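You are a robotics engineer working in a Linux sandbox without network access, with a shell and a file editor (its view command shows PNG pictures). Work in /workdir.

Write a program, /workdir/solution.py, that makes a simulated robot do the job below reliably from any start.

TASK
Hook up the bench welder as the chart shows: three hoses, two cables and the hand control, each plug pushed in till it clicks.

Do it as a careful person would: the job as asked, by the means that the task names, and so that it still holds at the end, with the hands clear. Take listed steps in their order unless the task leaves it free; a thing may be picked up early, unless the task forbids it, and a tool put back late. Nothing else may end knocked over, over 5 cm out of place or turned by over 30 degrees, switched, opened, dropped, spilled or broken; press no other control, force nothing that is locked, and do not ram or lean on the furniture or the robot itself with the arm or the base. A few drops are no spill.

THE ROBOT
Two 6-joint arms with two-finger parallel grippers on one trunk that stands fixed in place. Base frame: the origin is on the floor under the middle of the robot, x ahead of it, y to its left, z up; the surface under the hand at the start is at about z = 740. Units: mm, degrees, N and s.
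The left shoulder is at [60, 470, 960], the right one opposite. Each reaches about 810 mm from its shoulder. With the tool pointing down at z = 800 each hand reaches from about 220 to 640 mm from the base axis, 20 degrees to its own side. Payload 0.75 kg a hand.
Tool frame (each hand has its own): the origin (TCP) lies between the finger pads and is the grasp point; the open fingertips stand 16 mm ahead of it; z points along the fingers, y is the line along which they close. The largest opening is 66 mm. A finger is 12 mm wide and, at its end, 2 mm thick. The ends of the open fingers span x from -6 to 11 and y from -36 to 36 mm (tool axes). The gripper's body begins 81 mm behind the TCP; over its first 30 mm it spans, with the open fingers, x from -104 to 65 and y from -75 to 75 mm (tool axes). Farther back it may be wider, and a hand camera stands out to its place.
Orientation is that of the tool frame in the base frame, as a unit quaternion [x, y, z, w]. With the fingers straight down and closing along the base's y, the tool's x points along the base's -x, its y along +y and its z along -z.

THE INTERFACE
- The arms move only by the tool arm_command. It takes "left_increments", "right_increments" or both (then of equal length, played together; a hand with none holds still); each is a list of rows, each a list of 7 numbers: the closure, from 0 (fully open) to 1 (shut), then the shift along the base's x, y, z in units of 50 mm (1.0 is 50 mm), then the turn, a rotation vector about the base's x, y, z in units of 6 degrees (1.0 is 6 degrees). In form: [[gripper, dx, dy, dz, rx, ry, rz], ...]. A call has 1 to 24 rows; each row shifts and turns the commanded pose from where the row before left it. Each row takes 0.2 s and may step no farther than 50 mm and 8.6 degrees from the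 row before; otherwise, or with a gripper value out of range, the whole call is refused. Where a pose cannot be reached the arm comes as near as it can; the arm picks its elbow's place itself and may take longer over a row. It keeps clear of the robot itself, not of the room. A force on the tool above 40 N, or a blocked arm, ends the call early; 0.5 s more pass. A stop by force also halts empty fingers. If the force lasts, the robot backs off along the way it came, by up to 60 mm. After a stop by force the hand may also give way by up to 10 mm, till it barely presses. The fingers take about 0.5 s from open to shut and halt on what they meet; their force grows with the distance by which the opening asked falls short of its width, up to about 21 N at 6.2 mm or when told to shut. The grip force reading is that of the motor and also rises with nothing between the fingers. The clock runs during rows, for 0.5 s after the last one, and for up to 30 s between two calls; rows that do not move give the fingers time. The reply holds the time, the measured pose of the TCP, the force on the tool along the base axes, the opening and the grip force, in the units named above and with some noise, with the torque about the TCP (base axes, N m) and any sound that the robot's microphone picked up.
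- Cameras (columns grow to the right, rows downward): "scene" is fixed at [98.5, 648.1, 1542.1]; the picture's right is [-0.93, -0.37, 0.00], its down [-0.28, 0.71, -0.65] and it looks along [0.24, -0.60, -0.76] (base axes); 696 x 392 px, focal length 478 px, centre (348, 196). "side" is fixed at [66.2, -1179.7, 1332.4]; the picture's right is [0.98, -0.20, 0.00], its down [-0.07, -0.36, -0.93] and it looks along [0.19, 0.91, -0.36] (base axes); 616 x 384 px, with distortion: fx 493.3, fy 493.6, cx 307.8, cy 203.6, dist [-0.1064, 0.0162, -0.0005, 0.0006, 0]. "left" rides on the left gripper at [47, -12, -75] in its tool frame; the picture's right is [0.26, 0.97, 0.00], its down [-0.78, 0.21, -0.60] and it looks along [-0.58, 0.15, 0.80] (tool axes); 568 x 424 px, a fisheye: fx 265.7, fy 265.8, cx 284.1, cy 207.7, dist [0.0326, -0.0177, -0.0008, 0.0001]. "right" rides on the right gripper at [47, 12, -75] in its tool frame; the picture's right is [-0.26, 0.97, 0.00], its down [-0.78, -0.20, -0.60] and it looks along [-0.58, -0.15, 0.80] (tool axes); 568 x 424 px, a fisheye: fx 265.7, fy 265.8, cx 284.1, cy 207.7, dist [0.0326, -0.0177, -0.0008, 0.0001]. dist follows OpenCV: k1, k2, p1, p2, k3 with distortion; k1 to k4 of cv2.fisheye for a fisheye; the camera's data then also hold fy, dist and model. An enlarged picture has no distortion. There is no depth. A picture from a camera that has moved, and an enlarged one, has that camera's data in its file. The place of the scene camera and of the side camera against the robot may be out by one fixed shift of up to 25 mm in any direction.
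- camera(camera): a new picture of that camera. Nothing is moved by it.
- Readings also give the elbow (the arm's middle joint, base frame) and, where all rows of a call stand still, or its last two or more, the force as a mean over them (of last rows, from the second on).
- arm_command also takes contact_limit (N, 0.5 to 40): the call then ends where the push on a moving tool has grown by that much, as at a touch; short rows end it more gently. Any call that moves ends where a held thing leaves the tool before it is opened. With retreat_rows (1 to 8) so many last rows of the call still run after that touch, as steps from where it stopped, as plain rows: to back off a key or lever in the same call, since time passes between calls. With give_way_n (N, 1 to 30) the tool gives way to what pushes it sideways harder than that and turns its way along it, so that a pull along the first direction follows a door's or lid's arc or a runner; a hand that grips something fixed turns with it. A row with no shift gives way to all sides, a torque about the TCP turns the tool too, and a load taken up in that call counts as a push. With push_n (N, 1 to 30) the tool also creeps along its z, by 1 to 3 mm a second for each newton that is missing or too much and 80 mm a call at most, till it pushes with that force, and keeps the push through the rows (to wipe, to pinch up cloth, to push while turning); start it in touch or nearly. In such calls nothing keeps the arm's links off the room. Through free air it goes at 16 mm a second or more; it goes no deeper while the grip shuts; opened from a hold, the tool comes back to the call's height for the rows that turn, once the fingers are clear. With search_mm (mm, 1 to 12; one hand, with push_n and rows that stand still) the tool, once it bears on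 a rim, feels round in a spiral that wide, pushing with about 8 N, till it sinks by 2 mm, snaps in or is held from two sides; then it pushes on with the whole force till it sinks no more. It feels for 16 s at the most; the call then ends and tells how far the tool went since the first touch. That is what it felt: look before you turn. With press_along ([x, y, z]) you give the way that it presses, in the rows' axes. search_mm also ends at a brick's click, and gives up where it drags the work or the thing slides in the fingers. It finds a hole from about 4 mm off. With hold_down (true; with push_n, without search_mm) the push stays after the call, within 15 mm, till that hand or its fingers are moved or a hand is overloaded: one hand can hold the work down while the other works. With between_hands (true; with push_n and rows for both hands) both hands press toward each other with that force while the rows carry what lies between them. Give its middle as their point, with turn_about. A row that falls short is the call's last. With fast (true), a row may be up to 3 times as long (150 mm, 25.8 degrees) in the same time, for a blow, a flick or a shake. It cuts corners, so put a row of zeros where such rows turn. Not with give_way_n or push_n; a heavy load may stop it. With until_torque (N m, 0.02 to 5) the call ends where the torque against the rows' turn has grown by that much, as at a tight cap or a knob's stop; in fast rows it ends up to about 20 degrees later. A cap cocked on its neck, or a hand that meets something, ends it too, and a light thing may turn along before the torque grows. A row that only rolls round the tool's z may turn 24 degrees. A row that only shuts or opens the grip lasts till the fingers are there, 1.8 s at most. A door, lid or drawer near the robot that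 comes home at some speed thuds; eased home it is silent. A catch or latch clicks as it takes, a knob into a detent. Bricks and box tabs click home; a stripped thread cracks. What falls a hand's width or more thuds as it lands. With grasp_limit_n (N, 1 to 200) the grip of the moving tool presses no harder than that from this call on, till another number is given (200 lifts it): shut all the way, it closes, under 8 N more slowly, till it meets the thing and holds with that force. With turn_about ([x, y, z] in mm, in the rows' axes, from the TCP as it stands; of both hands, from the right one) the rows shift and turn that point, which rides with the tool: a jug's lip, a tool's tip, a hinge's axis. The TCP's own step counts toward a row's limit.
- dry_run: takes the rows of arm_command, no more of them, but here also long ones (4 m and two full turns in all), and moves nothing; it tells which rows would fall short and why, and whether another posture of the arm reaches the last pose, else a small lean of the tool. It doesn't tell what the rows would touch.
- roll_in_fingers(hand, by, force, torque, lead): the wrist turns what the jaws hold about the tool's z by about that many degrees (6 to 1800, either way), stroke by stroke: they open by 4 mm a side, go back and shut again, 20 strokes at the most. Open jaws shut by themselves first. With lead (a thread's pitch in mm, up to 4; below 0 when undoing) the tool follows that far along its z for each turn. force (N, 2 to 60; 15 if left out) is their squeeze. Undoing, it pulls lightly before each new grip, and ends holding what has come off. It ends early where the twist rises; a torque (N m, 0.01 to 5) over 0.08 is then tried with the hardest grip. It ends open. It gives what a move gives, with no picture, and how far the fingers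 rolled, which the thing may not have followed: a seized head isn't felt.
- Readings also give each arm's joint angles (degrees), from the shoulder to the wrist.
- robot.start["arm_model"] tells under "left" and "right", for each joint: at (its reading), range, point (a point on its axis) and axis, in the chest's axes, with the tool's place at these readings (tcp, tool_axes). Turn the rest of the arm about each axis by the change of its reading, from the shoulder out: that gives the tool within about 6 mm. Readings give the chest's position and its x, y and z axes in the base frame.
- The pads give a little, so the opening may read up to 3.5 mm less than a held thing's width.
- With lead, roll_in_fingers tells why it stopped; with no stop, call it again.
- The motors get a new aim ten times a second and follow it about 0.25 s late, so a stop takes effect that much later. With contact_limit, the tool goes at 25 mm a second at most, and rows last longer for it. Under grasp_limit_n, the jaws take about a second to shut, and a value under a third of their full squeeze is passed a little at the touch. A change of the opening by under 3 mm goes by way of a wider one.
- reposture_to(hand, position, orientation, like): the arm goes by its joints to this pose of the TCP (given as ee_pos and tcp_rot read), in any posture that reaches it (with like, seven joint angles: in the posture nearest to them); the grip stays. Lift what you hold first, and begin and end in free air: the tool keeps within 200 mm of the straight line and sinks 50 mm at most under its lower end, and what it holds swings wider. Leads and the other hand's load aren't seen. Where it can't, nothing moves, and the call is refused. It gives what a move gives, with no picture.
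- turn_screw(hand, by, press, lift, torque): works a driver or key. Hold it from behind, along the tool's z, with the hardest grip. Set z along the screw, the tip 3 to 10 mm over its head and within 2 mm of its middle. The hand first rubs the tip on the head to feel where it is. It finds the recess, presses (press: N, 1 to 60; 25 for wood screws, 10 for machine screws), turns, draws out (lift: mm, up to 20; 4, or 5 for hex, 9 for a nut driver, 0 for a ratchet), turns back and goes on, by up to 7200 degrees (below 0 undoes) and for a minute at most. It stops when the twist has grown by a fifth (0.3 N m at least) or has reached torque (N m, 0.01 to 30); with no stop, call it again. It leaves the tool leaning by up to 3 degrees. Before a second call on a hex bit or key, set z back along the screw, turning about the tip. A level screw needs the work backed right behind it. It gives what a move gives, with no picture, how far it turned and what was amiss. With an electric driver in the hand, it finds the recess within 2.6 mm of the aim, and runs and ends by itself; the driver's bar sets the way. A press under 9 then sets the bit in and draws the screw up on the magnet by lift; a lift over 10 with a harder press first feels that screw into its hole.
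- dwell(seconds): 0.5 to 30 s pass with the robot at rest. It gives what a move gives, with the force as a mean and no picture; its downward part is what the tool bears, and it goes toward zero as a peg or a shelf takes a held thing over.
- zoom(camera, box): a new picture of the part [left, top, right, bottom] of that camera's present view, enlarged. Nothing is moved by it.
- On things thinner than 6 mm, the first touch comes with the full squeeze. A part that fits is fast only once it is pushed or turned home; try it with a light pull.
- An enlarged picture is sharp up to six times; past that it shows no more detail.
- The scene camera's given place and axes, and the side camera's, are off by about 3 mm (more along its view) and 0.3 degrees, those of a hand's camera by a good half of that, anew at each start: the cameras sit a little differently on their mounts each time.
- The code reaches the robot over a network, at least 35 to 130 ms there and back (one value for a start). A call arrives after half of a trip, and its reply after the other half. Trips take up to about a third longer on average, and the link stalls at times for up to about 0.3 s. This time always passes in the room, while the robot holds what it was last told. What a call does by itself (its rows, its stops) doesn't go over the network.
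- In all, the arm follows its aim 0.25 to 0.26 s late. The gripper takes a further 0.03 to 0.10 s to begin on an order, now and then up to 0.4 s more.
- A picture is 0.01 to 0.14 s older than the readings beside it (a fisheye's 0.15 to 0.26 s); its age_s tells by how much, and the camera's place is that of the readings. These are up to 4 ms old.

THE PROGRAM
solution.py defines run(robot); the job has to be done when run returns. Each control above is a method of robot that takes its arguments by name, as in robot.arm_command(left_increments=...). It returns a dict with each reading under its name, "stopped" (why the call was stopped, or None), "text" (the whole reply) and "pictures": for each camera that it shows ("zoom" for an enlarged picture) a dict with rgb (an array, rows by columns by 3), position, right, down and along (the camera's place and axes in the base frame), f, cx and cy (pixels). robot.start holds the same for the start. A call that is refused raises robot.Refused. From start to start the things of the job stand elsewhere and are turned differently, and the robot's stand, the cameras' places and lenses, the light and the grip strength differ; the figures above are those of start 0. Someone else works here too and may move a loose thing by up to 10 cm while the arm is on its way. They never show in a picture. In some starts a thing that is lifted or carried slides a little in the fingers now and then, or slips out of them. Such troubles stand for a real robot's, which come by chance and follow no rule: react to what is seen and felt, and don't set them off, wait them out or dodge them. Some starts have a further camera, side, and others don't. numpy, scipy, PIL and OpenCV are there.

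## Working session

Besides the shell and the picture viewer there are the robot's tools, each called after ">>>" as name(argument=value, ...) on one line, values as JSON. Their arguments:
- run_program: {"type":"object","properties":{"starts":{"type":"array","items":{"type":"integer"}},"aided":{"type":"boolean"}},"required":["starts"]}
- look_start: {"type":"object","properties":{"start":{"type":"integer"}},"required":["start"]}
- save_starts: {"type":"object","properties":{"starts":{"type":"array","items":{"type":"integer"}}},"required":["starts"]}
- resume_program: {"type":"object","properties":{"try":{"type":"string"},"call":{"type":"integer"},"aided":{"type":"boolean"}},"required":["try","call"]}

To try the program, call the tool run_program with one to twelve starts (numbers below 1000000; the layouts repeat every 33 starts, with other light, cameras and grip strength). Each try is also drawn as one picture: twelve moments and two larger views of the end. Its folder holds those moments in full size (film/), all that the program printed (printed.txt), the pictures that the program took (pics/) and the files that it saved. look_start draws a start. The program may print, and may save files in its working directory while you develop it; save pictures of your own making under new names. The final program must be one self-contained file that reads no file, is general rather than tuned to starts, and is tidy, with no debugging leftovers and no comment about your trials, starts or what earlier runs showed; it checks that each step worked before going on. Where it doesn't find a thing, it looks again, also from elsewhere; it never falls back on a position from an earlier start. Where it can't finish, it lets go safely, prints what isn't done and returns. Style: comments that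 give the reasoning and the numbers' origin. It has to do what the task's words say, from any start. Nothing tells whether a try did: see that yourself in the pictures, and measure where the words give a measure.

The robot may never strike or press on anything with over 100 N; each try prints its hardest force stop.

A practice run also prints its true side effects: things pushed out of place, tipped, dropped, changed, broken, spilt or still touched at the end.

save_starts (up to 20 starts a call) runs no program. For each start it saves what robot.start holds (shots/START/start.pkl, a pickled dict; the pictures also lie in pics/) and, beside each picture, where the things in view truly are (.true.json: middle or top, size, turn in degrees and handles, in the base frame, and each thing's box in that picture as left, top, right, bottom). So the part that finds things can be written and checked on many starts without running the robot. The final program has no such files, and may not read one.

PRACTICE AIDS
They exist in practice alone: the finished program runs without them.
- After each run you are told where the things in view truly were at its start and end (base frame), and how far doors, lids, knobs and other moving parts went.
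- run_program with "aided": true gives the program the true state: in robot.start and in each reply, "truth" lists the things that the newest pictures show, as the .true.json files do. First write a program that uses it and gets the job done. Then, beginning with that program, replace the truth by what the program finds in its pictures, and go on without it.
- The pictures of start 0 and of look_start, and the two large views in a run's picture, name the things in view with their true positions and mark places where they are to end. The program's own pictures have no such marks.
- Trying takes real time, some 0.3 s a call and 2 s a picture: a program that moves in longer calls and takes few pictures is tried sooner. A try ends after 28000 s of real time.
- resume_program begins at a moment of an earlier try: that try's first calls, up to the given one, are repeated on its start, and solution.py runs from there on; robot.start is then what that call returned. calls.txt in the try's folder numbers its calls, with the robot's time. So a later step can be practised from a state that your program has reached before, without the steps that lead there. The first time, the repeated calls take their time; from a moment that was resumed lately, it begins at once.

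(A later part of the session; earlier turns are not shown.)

>>> run_program(starts=[1320,1321,1323,1324,1325,1327,1328,1329,1340,33014,66002,99024])

```text
start 1320: the program ran to its end; ended at 611 s after 390 calls; force stops 0; side effects: none; picture: runs/060_start1320/film.png
truly, at the start (base frame, mm): blue hose middle [330.0, 251.0, 744.0]; blue plug middle [395.0, 331.0, 748.0], turned -78.0 degrees; blue plug middle [422.0, 204.0, 748.0], turned -78.0 degrees; red hose middle [271.0, 234.0, 744.0]; red plug middle [356.0, 385.0, 748.0], turned -76.0 degrees; red plug middle [416.0, 140.0, 748.0], turned -76.0 degrees; green hose middle [314.0, -14.0, 744.0]; green plug middle [392.0, 41.0, 747.0], turned -91.0 degrees; green plug middle [391.0, -72.0, 747.0], turned -91.0 degrees; black cable middle [239.0, -51.0, 744.0]; black plug middle [336.0, 83.0, 751.0], turned -80.0 degrees; black plug middle [374.0, -145.0, 751.0], turned -80.0 degrees; yellow cable middle [299.0, -366.0, 745.0]; yellow plug middle [360.0, -278.0, 751.0], turned -75.0 degrees; yellow plug middle [396.0, -411.0, 751.0], turned -75.0 degrees; grey lead middle [252.0, -236.0, 745.0]
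truly, at the end (base frame, mm): blue hose middle [374.0, 282.0, 791.0]; blue plug middle [450.0, 349.0, 795.0], turned -92.0 degrees; blue plug middle [456.0, 215.0, 795.0], turned -90.0 degrees; red hose middle [339.0, 284.0, 775.0]; red plug middle [451.0, 411.0, 795.0], turned -91.0 degrees; red plug middle [457.0, 155.0, 795.0], turned -90.0 degrees; green hose middle [377.0, -16.0, 790.0]; green plug middle [458.0, 35.0, 795.0], turned -90.0 degrees; green plug middle [452.0, -78.0, 795.0], turned -97.0 degrees; black cable middle [329.0, -11.0, 778.0]; black plug middle [453.0, 95.0, 795.0], turned -90.0 degrees; black plug middle [439.0, -134.0, 795.0], turned -97.0 degrees; yellow cable middle [359.0, -318.0, 788.0]; yellow plug middle [424.0, -250.0, 795.0], turned -97.0 degrees; yellow plug middle [453.0, -390.0, 795.0], turned -90.0 degrees; grey lead middle [318.0, -226.0, 769.0]
All eleven plugs have clicked and are still in.

start 1321: the program ran to its end; ended at 584 s after 380 calls; force stops 0; side effects: none; picture: runs/060_start1321/film.png
truly, at the start (base frame, mm): blue hose middle [338.0, 297.0, 744.0]; blue plug middle [394.0, 383.0, 748.0], turned -72.0 degrees; blue plug middle [433.0, 259.0, 748.0], turned -72.0 degrees; red hose middle [257.0, 336.0, 744.0]; red plug middle [377.0, 460.0, 748.0], turned -91.0 degrees; red plug middle [373.0, 208.0, 748.0], turned -91.0 degrees; green hose middle [391.0, 88.0, 744.0]; green plug middle [468.0, 145.0, 747.0], turned -90.0 degrees; green plug middle [469.0, 32.0, 747.0], turned -90.0 degrees; black cable middle [287.0, -26.0, 744.0]; black plug middle [342.0, 129.0, 751.0], turned -64.0 degrees; black plug middle [443.0, -79.0, 751.0], turned -64.0 degrees; yellow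 cable middle [290.0, -252.0, 745.0]; yellow plug middle [359.0, -178.0, 751.0], turned -95.0 degrees; yellow plug middle [348.0, -316.0, 751.0], turned -94.0 degrees; grey lead middle [333.0, -149.0, 745.0]
truly, at the end (base frame, mm): blue hose middle [430.0, 329.0, 791.0]; blue plug middle [513.0, 396.0, 795.0], turned -85.0 degrees; blue plug middle [507.0, 265.0, 795.0], turned -90.0 degrees; red hose middle [391.0, 329.0, 772.0]; red plug middle [507.0, 458.0, 795.0], turned -85.0 degrees; red plug middle [507.0, 205.0, 795.0], turned -91.0 degrees; green hose middle [432.0, 33.0, 791.0]; green plug middle [508.0, 85.0, 795.0], turned -90.0 degrees; green plug middle [513.0, -21.0, 795.0], turned -93.0 degrees; black cable middle [385.0, 36.0, 777.0]; black plug middle [502.0, 145.0, 795.0], turned -90.0 degrees; black plug middle [504.0, -79.0, 795.0], turned -93.0 degrees; yellow cable middle [437.0, -274.0, 789.0]; yellow plug middle [497.0, -195.0, 795.0], turned -93.0 degrees; yellow plug middle [503.0, -340.0, 795.0], turned -90.0 degrees; grey lead middle [381.0, -158.0, 768.0]
All eleven plugs have clicked and are still in.

start 1323: the program ran to its end; ended at 630 s after 401 calls; force stops 0; side effects: none; picture: runs/060_start1323/film.png
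truly, at the start (base frame, mm): blue hose middle [385.0, 199.0, 750.0]; blue plug middle [457.0, 270.0, 748.0], turned -84.0 degrees; blue plug middle [472.0, 141.0, 748.0], turned -84.0 degrees; red hose middle [245.0, 298.0, 744.0]; red plug middle [366.0, 422.0, 748.0], turned -91.0 degrees; red plug middle [361.0, 170.0, 748.0], turned -91.0 degrees; green hose middle [326.0, 18.0, 744.0]; green plug middle [411.0, 63.0, 747.0], turned -99.0 degrees; green plug middle [394.0, -49.0, 747.0], turned -99.0 degrees; black cable middle [272.0, -9.0, 744.0]; black plug middle [364.0, 128.0, 751.0], turned -79.0 degrees; black plug middle [410.0, -99.0, 751.0], turned -79.0 degrees; yellow cable middle [345.0, -260.0, 745.0]; yellow plug middle [425.0, -189.0, 751.0], turned -88.0 degrees; yellow plug middle [429.0, -327.0, 751.0], turned -88.0 degrees; grey lead middle [321.0, -151.0, 745.0]
truly, at the end (base frame, mm): blue hose middle [452.0, 328.0, 794.0]; blue plug middle [554.0, 385.0, 795.0], turned -77.0 degrees; blue plug middle [507.0, 265.0, 795.0], turned -90.0 degrees; red hose middle [406.0, 320.0, 770.0]; red plug middle [539.0, 444.0, 795.0], turned -75.0 degrees; red plug middle [508.0, 205.0, 795.0], turned -90.0 degrees; green hose middle [428.0, 31.0, 790.0]; green plug middle [509.0, 85.0, 795.0], turned -90.0 degrees; green plug middle [501.0, -33.0, 795.0], turned -97.0 degrees; black cable middle [380.0, 35.0, 778.0]; black plug middle [503.0, 145.0, 795.0], turned -90.0 degrees; black plug middle [489.0, -90.0, 795.0], turned -97.0 degrees; yellow cable middle [408.0, -271.0, 789.0]; yellow plug middle [475.0, -205.0, 795.0], turned -97.0 degrees; yellow plug middle [503.0, -340.0, 795.0], turned -90.0 degrees; grey lead middle [362.0,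 -161.0, 768.0]
All eleven plugs have clicked and are still in.

start 1324: the program ran to its end; ended at 605 s after 391 calls; force stops 0; side effects: none; picture: runs/060_start1324/film.png
truly, at the start (base frame, mm): blue hose middle [390.0, 214.0, 744.0]; blue plug middle [478.0, 269.0, 748.0], turned -97.0 degrees; blue plug middle [461.0, 140.0, 748.0], turned -97.0 degrees; red hose middle [388.0, 204.0, 744.0]; red plug middle [483.0, 348.0, 748.0], turned -80.0 degrees; red plug middle [525.0, 100.0, 748.0], turned -80.0 degrees; green hose middle [388.0, -79.0, 744.0]; green plug middle [451.0, -7.0, 747.0], turned -78.0 degrees; green plug middle [475.0, -117.0, 747.0], turned -78.0 degrees; black cable middle [333.0, -30.0, 744.0]; black plug middle [475.0, 53.0, 751.0], turned -104.0 degrees; black plug middle [418.0, -171.0, 751.0], turned -104.0 degrees; yellow cable middle [362.0, -420.0, 745.0]; yellow plug middle [412.0, -325.0, 751.0], turned -68.0 degrees; yellow plug middle [464.0, -453.0, 751.0], turned -68.0 degrees; grey lead middle [367.0, -249.0, 745.0]
truly, at the end (base frame, mm): blue hose middle [495.0, 229.0, 793.0]; blue plug middle [593.0, 286.0, 795.0], turned -84.0 degrees; blue plug middle [557.0, 165.0, 795.0], turned -90.0 degrees; red hose middle [454.0, 228.0, 772.0]; red plug middle [586.0, 348.0, 795.0], turned -84.0 degrees; red plug middle [557.0, 105.0, 795.0], turned -91.0 degrees; green hose middle [478.0, -71.0, 790.0]; green plug middle [557.0, -15.0, 795.0], turned -90.0 degrees; green plug middle [554.0, -136.0, 795.0], turned -97.0 degrees; black cable middle [431.0, -66.0, 777.0]; black plug middle [553.0, 45.0, 795.0], turned -90.0 degrees; black plug middle [541.0, -193.0, 795.0], turned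 -97.0 degrees; yellow cable middle [459.0, -373.0, 788.0]; yellow plug middle [527.0, -308.0, 795.0], turned -97.0 degrees; yellow plug middle [553.0, -440.0, 795.0], turned -90.0 degrees; grey lead middle [413.0, -263.0, 768.0]
All eleven plugs have clicked and are still in.

start 1325: the program ran to its end; ended at 593 s after 391 calls; force stops 0; side effects: none; picture: runs/060_start1325/film.png
truly, at the start (base frame, mm): blue hose middle [370.0, 261.0, 744.0]; blue plug middle [457.0, 315.0, 748.0], turned -98.0 degrees; blue plug middle [440.0, 186.0, 748.0], turned -96.0 degrees; red hose middle [380.0, 224.0, 744.0]; red plug middle [479.0, 365.0, 748.0], turned -81.0 degrees; red plug middle [516.0, 115.0, 748.0], turned -82.0 degrees; green hose middle [384.0, -74.0, 744.0]; green plug middle [445.0, 0.0, 747.0], turned -76.0 degrees; green plug middle [472.0, -110.0, 747.0], turned -76.0 degrees; black cable middle [336.0, -67.0, 744.0]; black plug middle [457.0, 45.0, 751.0], turned -92.0 degrees; black plug middle [450.0, -186.0, 751.0], turned -92.0 degrees; yellow cable middle [376.0, -422.0, 745.0]; yellow plug middle [432.0, -331.0, 751.0], turned -72.0 degrees; yellow plug middle [475.0, -462.0, 751.0], turned -72.0 degrees; grey lead middle [361.0, -235.0, 745.0]
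truly, at the end (base frame, mm): blue hose middle [478.0, 225.0, 790.0]; blue plug middle [561.0, 286.0, 795.0], turned -88.0 degrees; blue plug middle [557.0, 165.0, 795.0], turned -90.0 degrees; red hose middle [441.0, 226.0, 772.0]; red plug middle [559.0, 348.0, 795.0], turned -88.0 degrees; red plug middle [557.0, 105.0, 795.0], turned -90.0 degrees; green hose middle [470.0, -69.0, 791.0]; green plug middle [558.0, -15.0, 795.0], turned -89.0 degrees; green plug middle [534.0, -134.0, 795.0], turned -92.0 degrees; black cable middle [425.0, -67.0, 777.0]; black plug middle [553.0, 45.0, 795.0], turned -90.0 degrees; black plug middle [527.0, -192.0, 794.0], turned -92.0 degrees; yellow cable middle [457.0, -377.0, 788.0]; yellow plug middle [524.0, -308.0, 795.0], turned -92.0 degrees; yellow plug middle [553.0, -440.0, 795.0], turned -90.0 degrees; grey lead middle [404.0, -257.0, 768.0]
All eleven plugs have clicked and are still in.

start 1327: the program ran to its end; ended at 596 s after 381 calls; force stops 0; side effects: none; picture: runs/060_start1327/film.png
truly, at the start (base frame, mm): blue hose middle [353.0, 258.0, 744.0]; blue plug middle [385.0, 356.0, 748.0], turned -57.0 degrees; blue plug middle [455.0, 247.0, 748.0], turned -57.0 degrees; red hose middle [334.0, 268.0, 744.0]; red plug middle [438.0, 406.0, 748.0], turned -84.0 degrees; red plug middle [465.0, 155.0, 748.0], turned -84.0 degrees; green hose middle [353.0, -48.0, 744.0]; green plug middle [422.0, 19.0, 747.0], turned -83.0 degrees; green plug middle [437.0, -94.0, 747.0], turned -83.0 degrees; black cable middle [274.0, -20.0, 744.0]; black plug middle [394.0, 92.0, 751.0], turned -92.0 degrees; black plug middle [388.0, -139.0, 751.0], turned -92.0 degrees;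 yellow cable middle [304.0, -316.0, 745.0]; yellow plug middle [375.0, -233.0, 751.0], turned -83.0 degrees; yellow plug middle [392.0, -370.0, 751.0], turned -83.0 degrees; grey lead middle [336.0, -187.0, 745.0]
truly, at the end (base frame, mm): blue hose middle [413.0, 276.0, 790.0]; blue plug middle [476.0, 348.0, 795.0], turned -87.0 degrees; blue plug middle [508.0, 215.0, 795.0], turned -90.0 degrees; red hose middle [375.0, 276.0, 772.0]; red plug middle [473.0, 410.0, 795.0], turned -87.0 degrees; red plug middle [506.0, 155.0, 795.0], turned -90.0 degrees; green hose middle [435.0, -18.0, 790.0]; green plug middle [507.0, 35.0, 795.0], turned -90.0 degrees; green plug middle [519.0, -73.0, 795.0], turned -95.0 degrees; black cable middle [388.0, -13.0, 777.0]; black plug middle [503.0, 95.0, 795.0], turned -90.0 degrees; black plug middle [507.0, -130.0, 794.0], turned -95.0 degrees; yellow cable middle [420.0, -319.0, 788.0]; yellow plug middle [495.0, -246.0, 795.0], turned -95.0 degrees; yellow plug middle [503.0, -390.0, 795.0], turned -91.0 degrees; grey lead middle [380.0, -200.0, 768.0]
All eleven plugs have clicked and are still in.

start 1328: the program ran to its end; ended at 628 s after 395 calls; force stops 0; side effects: none; picture: runs/060_start1328/film.png
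truly, at the start (base frame, mm): blue hose middle [259.0, 367.0, 744.0]; blue plug middle [343.0, 425.0, 748.0], turned -95.0 degrees; blue plug middle [333.0, 295.0, 748.0], turned -95.0 degrees; red hose middle [248.0, 389.0, 744.0]; red plug middle [389.0, 488.0, 748.0], turned -102.0 degrees; red plug middle [337.0, 241.0, 748.0], turned -102.0 degrees; green hose middle [259.0, 81.0, 744.0]; green plug middle [334.0, 136.0, 747.0], turned -92.0 degrees; green plug middle [339.0, 30.0, 747.0], turned -87.0 degrees; black cable middle [269.0, 75.0, 745.0]; black plug middle [385.0, 195.0, 751.0], turned -85.0 degrees; black plug middle [389.0, -34.0, 751.0], turned -87.0 degrees; yellow cable middle [272.0, -210.0, 745.0]; yellow plug middle [371.0, -192.0, 751.0], turned -117.0 degrees; yellow plug middle [308.0, -315.0, 751.0], turned -117.0 degrees; grey lead middle [285.0, -101.0, 745.0]
truly, at the end (base frame, mm): blue hose middle [380.0, 371.0, 791.0]; blue plug middle [467.0, 435.0, 795.0], turned -80.0 degrees; blue plug middle [456.0, 314.0, 795.0], turned -89.0 degrees; red hose middle [338.0, 368.0, 772.0]; red plug middle [455.0, 496.0, 795.0], turned -80.0 degrees; red plug middle [457.0, 255.0, 795.0], turned -90.0 degrees; green hose middle [381.0, 78.0, 791.0]; green plug middle [458.0, 135.0, 795.0], turned -90.0 degrees; green plug middle [459.0, 23.0, 795.0], turned -88.0 degrees; black cable middle [338.0, 80.0, 777.0]; black plug middle [454.0, 195.0, 795.0], turned -90.0 degrees; black plug middle [454.0, -35.0, 794.0], turned -88.0 degrees; yellow cable middle [375.0, -212.0, 789.0]; yellow plug middle [458.0, -150.0, 795.0], turned -89.0 degrees; yellow plug middle [453.0, -290.0, 795.0], turned -90.0 degrees; grey lead middle [337.0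, -115.0, 769.0]
All eleven plugs have clicked and are still in.

start 1329: the program ran to its end; ended at 686 s after 426 calls; force stops 0; side effects: none; picture: runs/060_start1329/film.png
truly, at the start (base frame, mm): blue hose middle [359.0, 271.0, 744.0]; blue plug middle [424.0, 350.0, 748.0], turned -79.0 degrees; blue plug middle [450.0, 223.0, 748.0], turned -79.0 degrees; red hose middle [313.0, 285.0, 744.0]; red plug middle [416.0, 423.0, 748.0], turned -84.0 degrees; red plug middle [444.0, 173.0, 748.0], turned -84.0 degrees; green hose middle [362.0, -42.0, 744.0]; green plug middle [397.0, 48.0, 747.0], turned -57.0 degrees; green plug middle [458.0, -47.0, 747.0], turned -57.0 degrees; black cable middle [303.0, 10.0, 744.0]; black plug middle [428.0, 116.0, 751.0], turned -94.0 degrees; black plug middle [411.0, -114.0, 751.0], turned -94.0 degrees; yellow cable middle [307.0, -279.0, 745.0]; yellow plug middle [408.0, -248.0, 751.0], turned -116.0 degrees; yellow plug middle [349.0, -372.0, 751.0], turned -115.0 degrees; grey lead middle [345.0, -171.0, 745.0]
truly, at the end (base frame, mm): blue hose middle [414.0, 274.0, 791.0]; blue plug middle [480.0, 344.0, 795.0], turned -89.0 degrees; blue plug middle [507.0, 215.0, 795.0], turned -90.0 degrees; red hose middle [378.0, 277.0, 774.0]; red plug middle [480.0, 406.0, 795.0], turned -89.0 degrees; red plug middle [507.0, 155.0, 795.0], turned -90.0 degrees; green hose middle [428.0, -17.0, 790.0]; green plug middle [508.0, 35.0, 795.0], turned -90.0 degrees; green plug middle [503.0, -74.0, 795.0], turned -91.0 degrees; black cable middle [383.0, -15.0, 776.0]; black plug middle [503.0, 95.0, 795.0], turned -90.0 degrees; black plug middle [497.0, -131.0, 794.0], turned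 -91.0 degrees; yellow cable middle [421.0, -322.0, 789.0]; yellow plug middle [494.0, -248.0, 795.0], turned -91.0 degrees; yellow plug middle [503.0, -390.0, 795.0], turned -91.0 degrees; grey lead middle [373.0, -190.0, 769.0]
All eleven plugs have clicked and are still in.

start 1340: the program ran to its end; ended at 628 s after 420 calls; force stops 0; side effects: none; picture: runs/060_start1340/film.png
truly, at the start (base frame, mm): blue hose middle [371.0, 443.0, 744.0]; blue plug middle [451.0, 508.0, 748.0], turned -90.0 degrees; blue plug middle [450.0, 378.0, 748.0], turned -90.0 degrees; red hose middle [333.0, 420.0, 744.0]; red plug middle [441.0, 554.0, 748.0], turned -86.0 degrees; red plug middle [460.0, 303.0, 748.0], turned -86.0 degrees; green hose middle [376.0, 50.0, 750.0]; green plug middle [425.0, 135.0, 747.0], turned -68.0 degrees; green plug middle [467.0, 31.0, 747.0], turned -68.0 degrees; black cable middle [274.0, 149.0, 745.0]; black plug middle [402.0, 253.0, 751.0], turned -95.0 degrees; black plug middle [381.0, 23.0, 751.0], turned -95.0 degrees; yellow cable middle [289.0, -165.0, 746.0]; yellow plug middle [353.0, -90.0, 751.0], turned -96.0 degrees; yellow plug middle [339.0, -227.0, 751.0], turned -95.0 degrees; grey lead middle [316.0, -73.0, 745.0]
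truly, at the end (base frame, mm): blue hose middle [425.0, 420.0, 791.0]; blue plug middle [508.0, 483.0, 795.0], turned -82.0 degrees; blue plug middle [506.0, 365.0, 795.0], turned -90.0 degrees; red hose middle [385.0, 418.0, 770.0]; red plug middle [499.0, 544.0, 795.0], turned -82.0 degrees; red plug middle [507.0, 305.0, 795.0], turned -90.0 degrees; green hose middle [430.0, 124.0, 797.0]; green plug middle [508.0, 185.0, 795.0], turned -90.0 degrees; green plug middle [508.0, 73.0, 795.0], turned -89.0 degrees; black cable middle [388.0, 130.0, 778.0]; black plug middle [503.0, 245.0, 795.0], turned -90.0 degrees; black plug middle [505.0, 15.0, 795.0], turned -88.0 degrees; yellow cable middle [449.0, -181.0, 789.0]; yellow plug middle [508.0, -101.0, 795.0], turned -89.0 degrees; yellow plug middle [503.0, -240.0, 795.0], turned -89.0 degrees; grey lead middle [389.0, -78.0, 768.0]
All eleven plugs have clicked and are still in.

start 33014: the program ran to its end; ended at 639 s after 397 calls; force stops 0; side effects: none; picture: runs/060_start33014/film.png
truly, at the start (base frame, mm): blue hose middle [345.0, 208.0, 746.0]; blue plug middle [431.0, 267.0, 748.0], turned -93.0 degrees; blue plug middle [419.0, 141.0, 748.0], turned -91.0 degrees; red hose middle [358.0, 208.0, 744.0]; red plug middle [471.0, 339.0, 748.0], turned -85.0 degrees; red plug middle [484.0, 89.0, 748.0], turned -89.0 degrees; green hose middle [285.0, -37.0, 747.0]; green plug middle [376.0, -7.0, 748.0], turned -108.0 degrees; green plug middle [342.0, -113.0, 747.0], turned -107.0 degrees; black cable middle [330.0, -72.0, 747.0]; black plug middle [455.0, 34.0, 751.0], turned -95.0 degrees; black plug middle [438.0, -197.0, 751.0], turned -95.0 degrees;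 yellow cable middle [339.0, -355.0, 745.0]; yellow plug middle [441.0, -322.0, 751.0], turned -112.0 degrees; yellow plug middle [389.0, -450.0, 751.0], turned -112.0 degrees; grey lead middle [319.0, -266.0, 745.0]
truly, at the end (base frame, mm): blue hose middle [427.0, 230.0, 791.0]; blue plug middle [507.0, 295.0, 795.0], turned -90.0 degrees; blue plug middle [507.0, 165.0, 795.0], turned -90.0 degrees; red hose middle [392.0, 232.0, 772.0]; red plug middle [507.0, 357.0, 795.0], turned -90.0 degrees; red plug middle [507.0, 105.0, 795.0], turned -90.0 degrees; green hose middle [430.0, -66.0, 790.0]; green plug middle [508.0, -15.0, 795.0], turned -90.0 degrees; green plug middle [507.0, -127.0, 795.0], turned -92.0 degrees; black cable middle [399.0, -93.0, 792.0]; black plug middle [503.0, 45.0, 795.0], turned -89.0 degrees; black plug middle [503.0, -186.0, 795.0], turned -89.0 degrees; yellow cable middle [421.0, -370.0, 788.0]; yellow plug middle [503.0, -302.0, 795.0], turned -90.0 degrees; yellow plug middle [503.0, -440.0, 795.0], turned -90.0 degrees; grey lead middle [385.0, -275.0, 767.0]
All eleven plugs have clicked and are still in.

start 66002: the program ran to its end; ended at 632 s after 397 calls; force stops 0; side effects: none; picture: runs/060_start66002/film.png
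truly, at the start (base frame, mm): blue hose middle [401.0, 435.0, 744.0]; blue plug middle [504.0, 438.0, 748.0], turned -127.0 degrees; blue plug middle [425.0, 335.0, 748.0], turned -127.0 degrees; red hose middle [319.0, 367.0, 744.0]; red plug middle [431.0, 498.0, 748.0], turned -87.0 degrees; red plug middle [443.0, 246.0, 748.0], turned -87.0 degrees; green hose middle [416.0, 139.0, 744.0]; green plug middle [512.0, 169.0, 747.0], turned -112.0 degrees; green plug middle [469.0, 64.0, 747.0], turned -112.0 degrees; black cable middle [333.0, 42.0, 744.0]; black plug middle [412.0, 187.0, 751.0], turned -73.0 degrees; black plug middle [479.0, -35.0, 751.0], turned -73.0 degrees; yellow cable middle [409.0, -242.0, 745.0]; yellow plug middle [497.0, -180.0, 751.0], turned -95.0 degrees; yellow plug middle [485.0, -318.0, 751.0], turned -95.0 degrees; grey lead middle [376.0, -97.0, 745.0]
truly, at the end (base frame, mm): blue hose middle [478.0, 377.0, 790.0]; blue plug middle [560.0, 441.0, 795.0], turned -87.0 degrees; blue plug middle [558.0, 315.0, 795.0], turned -90.0 degrees; red hose middle [441.0, 377.0, 772.0]; red plug middle [556.0, 502.0, 795.0], turned -86.0 degrees; red plug middle [557.0, 255.0, 795.0], turned -90.0 degrees; green hose middle [489.0, 70.0, 791.0]; green plug middle [558.0, 135.0, 795.0], turned -90.0 degrees; green plug middle [572.0, 23.0, 795.0], turned -92.0 degrees; black cable middle [442.0, 81.0, 778.0]; black plug middle [553.0, 195.0, 795.0], turned -90.0 degrees; black plug middle [565.0, -35.0, 795.0], turned -92.0 degrees; yellow cable middle [475.0, -217.0, 789.0]; yellow plug middle [559.0, -151.0, 795.0], turned -93.0 degrees; yellow plug middle [553.0, -290.0, 795.0], turned -90.0 degrees; grey lead middle [441.0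, -114.0, 768.0]
All eleven plugs have clicked and are still in.

start 99024: the program ran to its end; ended at 676 s after 420 calls; force stops 0; side effects: none; picture: runs/060_start99024/film.png
truly, at the start (base frame, mm): blue hose middle [247.0, 229.0, 749.0]; blue plug middle [307.0, 304.0, 748.0], turned -79.0 degrees; blue plug middle [338.0, 213.0, 749.0], turned -58.0 degrees; red hose middle [263.0, 297.0, 744.0]; red plug middle [347.0, 450.0, 748.0], turned -73.0 degrees; red plug middle [408.0, 205.0, 748.0], turned -75.0 degrees; green hose middle [280.0, 88.0, 744.0]; green plug middle [368.0, 128.0, 747.0], turned -101.0 degrees; green plug middle [344.0, 17.0, 747.0], turned -102.0 degrees; black cable middle [288.0, -50.0, 746.0]; black plug middle [400.0, 78.0, 751.0], turned -81.0 degrees; black plug middle [410.0, -148.0, 751.0], turned -80.0 degrees; yellow cable middle [252.0, -316.0, 745.0]; yellow plug middle [310.0, -238.0, 751.0], turned -92.0 degrees; yellow plug middle [306.0, -376.0, 751.0], turned -91.0 degrees; grey lead middle [290.0, -214.0, 745.0]
truly, at the end (base frame, mm): blue hose middle [387.0, 275.0, 791.0]; blue plug middle [478.0, 342.0, 795.0], turned -76.0 degrees; blue plug middle [457.0, 215.0, 795.0], turned -90.0 degrees; red hose middle [343.0, 270.0, 768.0]; red plug middle [464.0, 402.0, 795.0], turned -76.0 degrees; red plug middle [457.0, 155.0, 794.0], turned -89.0 degrees; green hose middle [381.0, -21.0, 791.0]; green plug middle [458.0, 35.0, 795.0], turned -90.0 degrees; green plug middle [458.0, -78.0, 795.0], turned -90.0 degrees; black cable middle [337.0, -20.0, 779.0]; black plug middle [453.0, 95.0, 795.0], turned -90.0 degrees; black plug middle [453.0, -136.0, 795.0], turned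 -90.0 degrees; yellow cable middle [397.0, -330.0, 789.0]; yellow plug middle [453.0, -252.0, 795.0], turned -90.0 degrees; yellow plug middle [453.0, -390.0, 795.0], turned -89.0 degrees; grey lead middle [333.0, -221.0, 768.0]
All eleven plugs have clicked and are still in.
```

```bash
cd /workdir && md5sum solution.py runs/058_start1330/solution.py runs/060_start99024/solution.py; python3 -m py_compile solution.py && echo compiles; grep -cE 'trace|dev_|DEV|open\(|pickle' solution.py; ls -d runs/05[89]_* runs/060_* | sed 's/.*start//' | awk '{l[$1%33]=1} END{print NR" tries on "length(l)" layouts"}'; grep -hE 'left the tool|thud' runs/05[567]_*/trace.txt | cut -c1-110
```

```text
27fb4bb9c68cafea9c9f6b2f660af95e  solution.py
27fb4bb9c68cafea9c9f6b2f660af95e  runs/058_start1330/solution.py
27fb4bb9c68cafea9c9f6b2f660af95e  runs/060_start99024/solution.py
compiles
0
36 tries on 33 layouts
c43 p13    EVENT None stopped in row 8 (left hand): the held thing left the tool; the commanded pose is now th
c45 p14    EVENT None stopped in row 3 (left hand): the held thing left the tool; the commanded pose is now th
c205 p45    EVENT None stopped in row 1 (right hand): the held thing left the tool; the commanded pose is now 
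c230 p51    EVENT None stopped in row 2 (left hand): the held thing left the tool; the commanded pose is now t
c131 p29    EVENT None stopped in row 2 (left hand): the held thing left the tool; the commanded pose is now t
c273 p53    EVENT thud stopped in row 8 (right hand): the held thing left the tool; the commanded pose is now 
c134 p29    EVENT thud stopped in row 8 (left hand): the held thing left the tool; the commanded pose is now t
```

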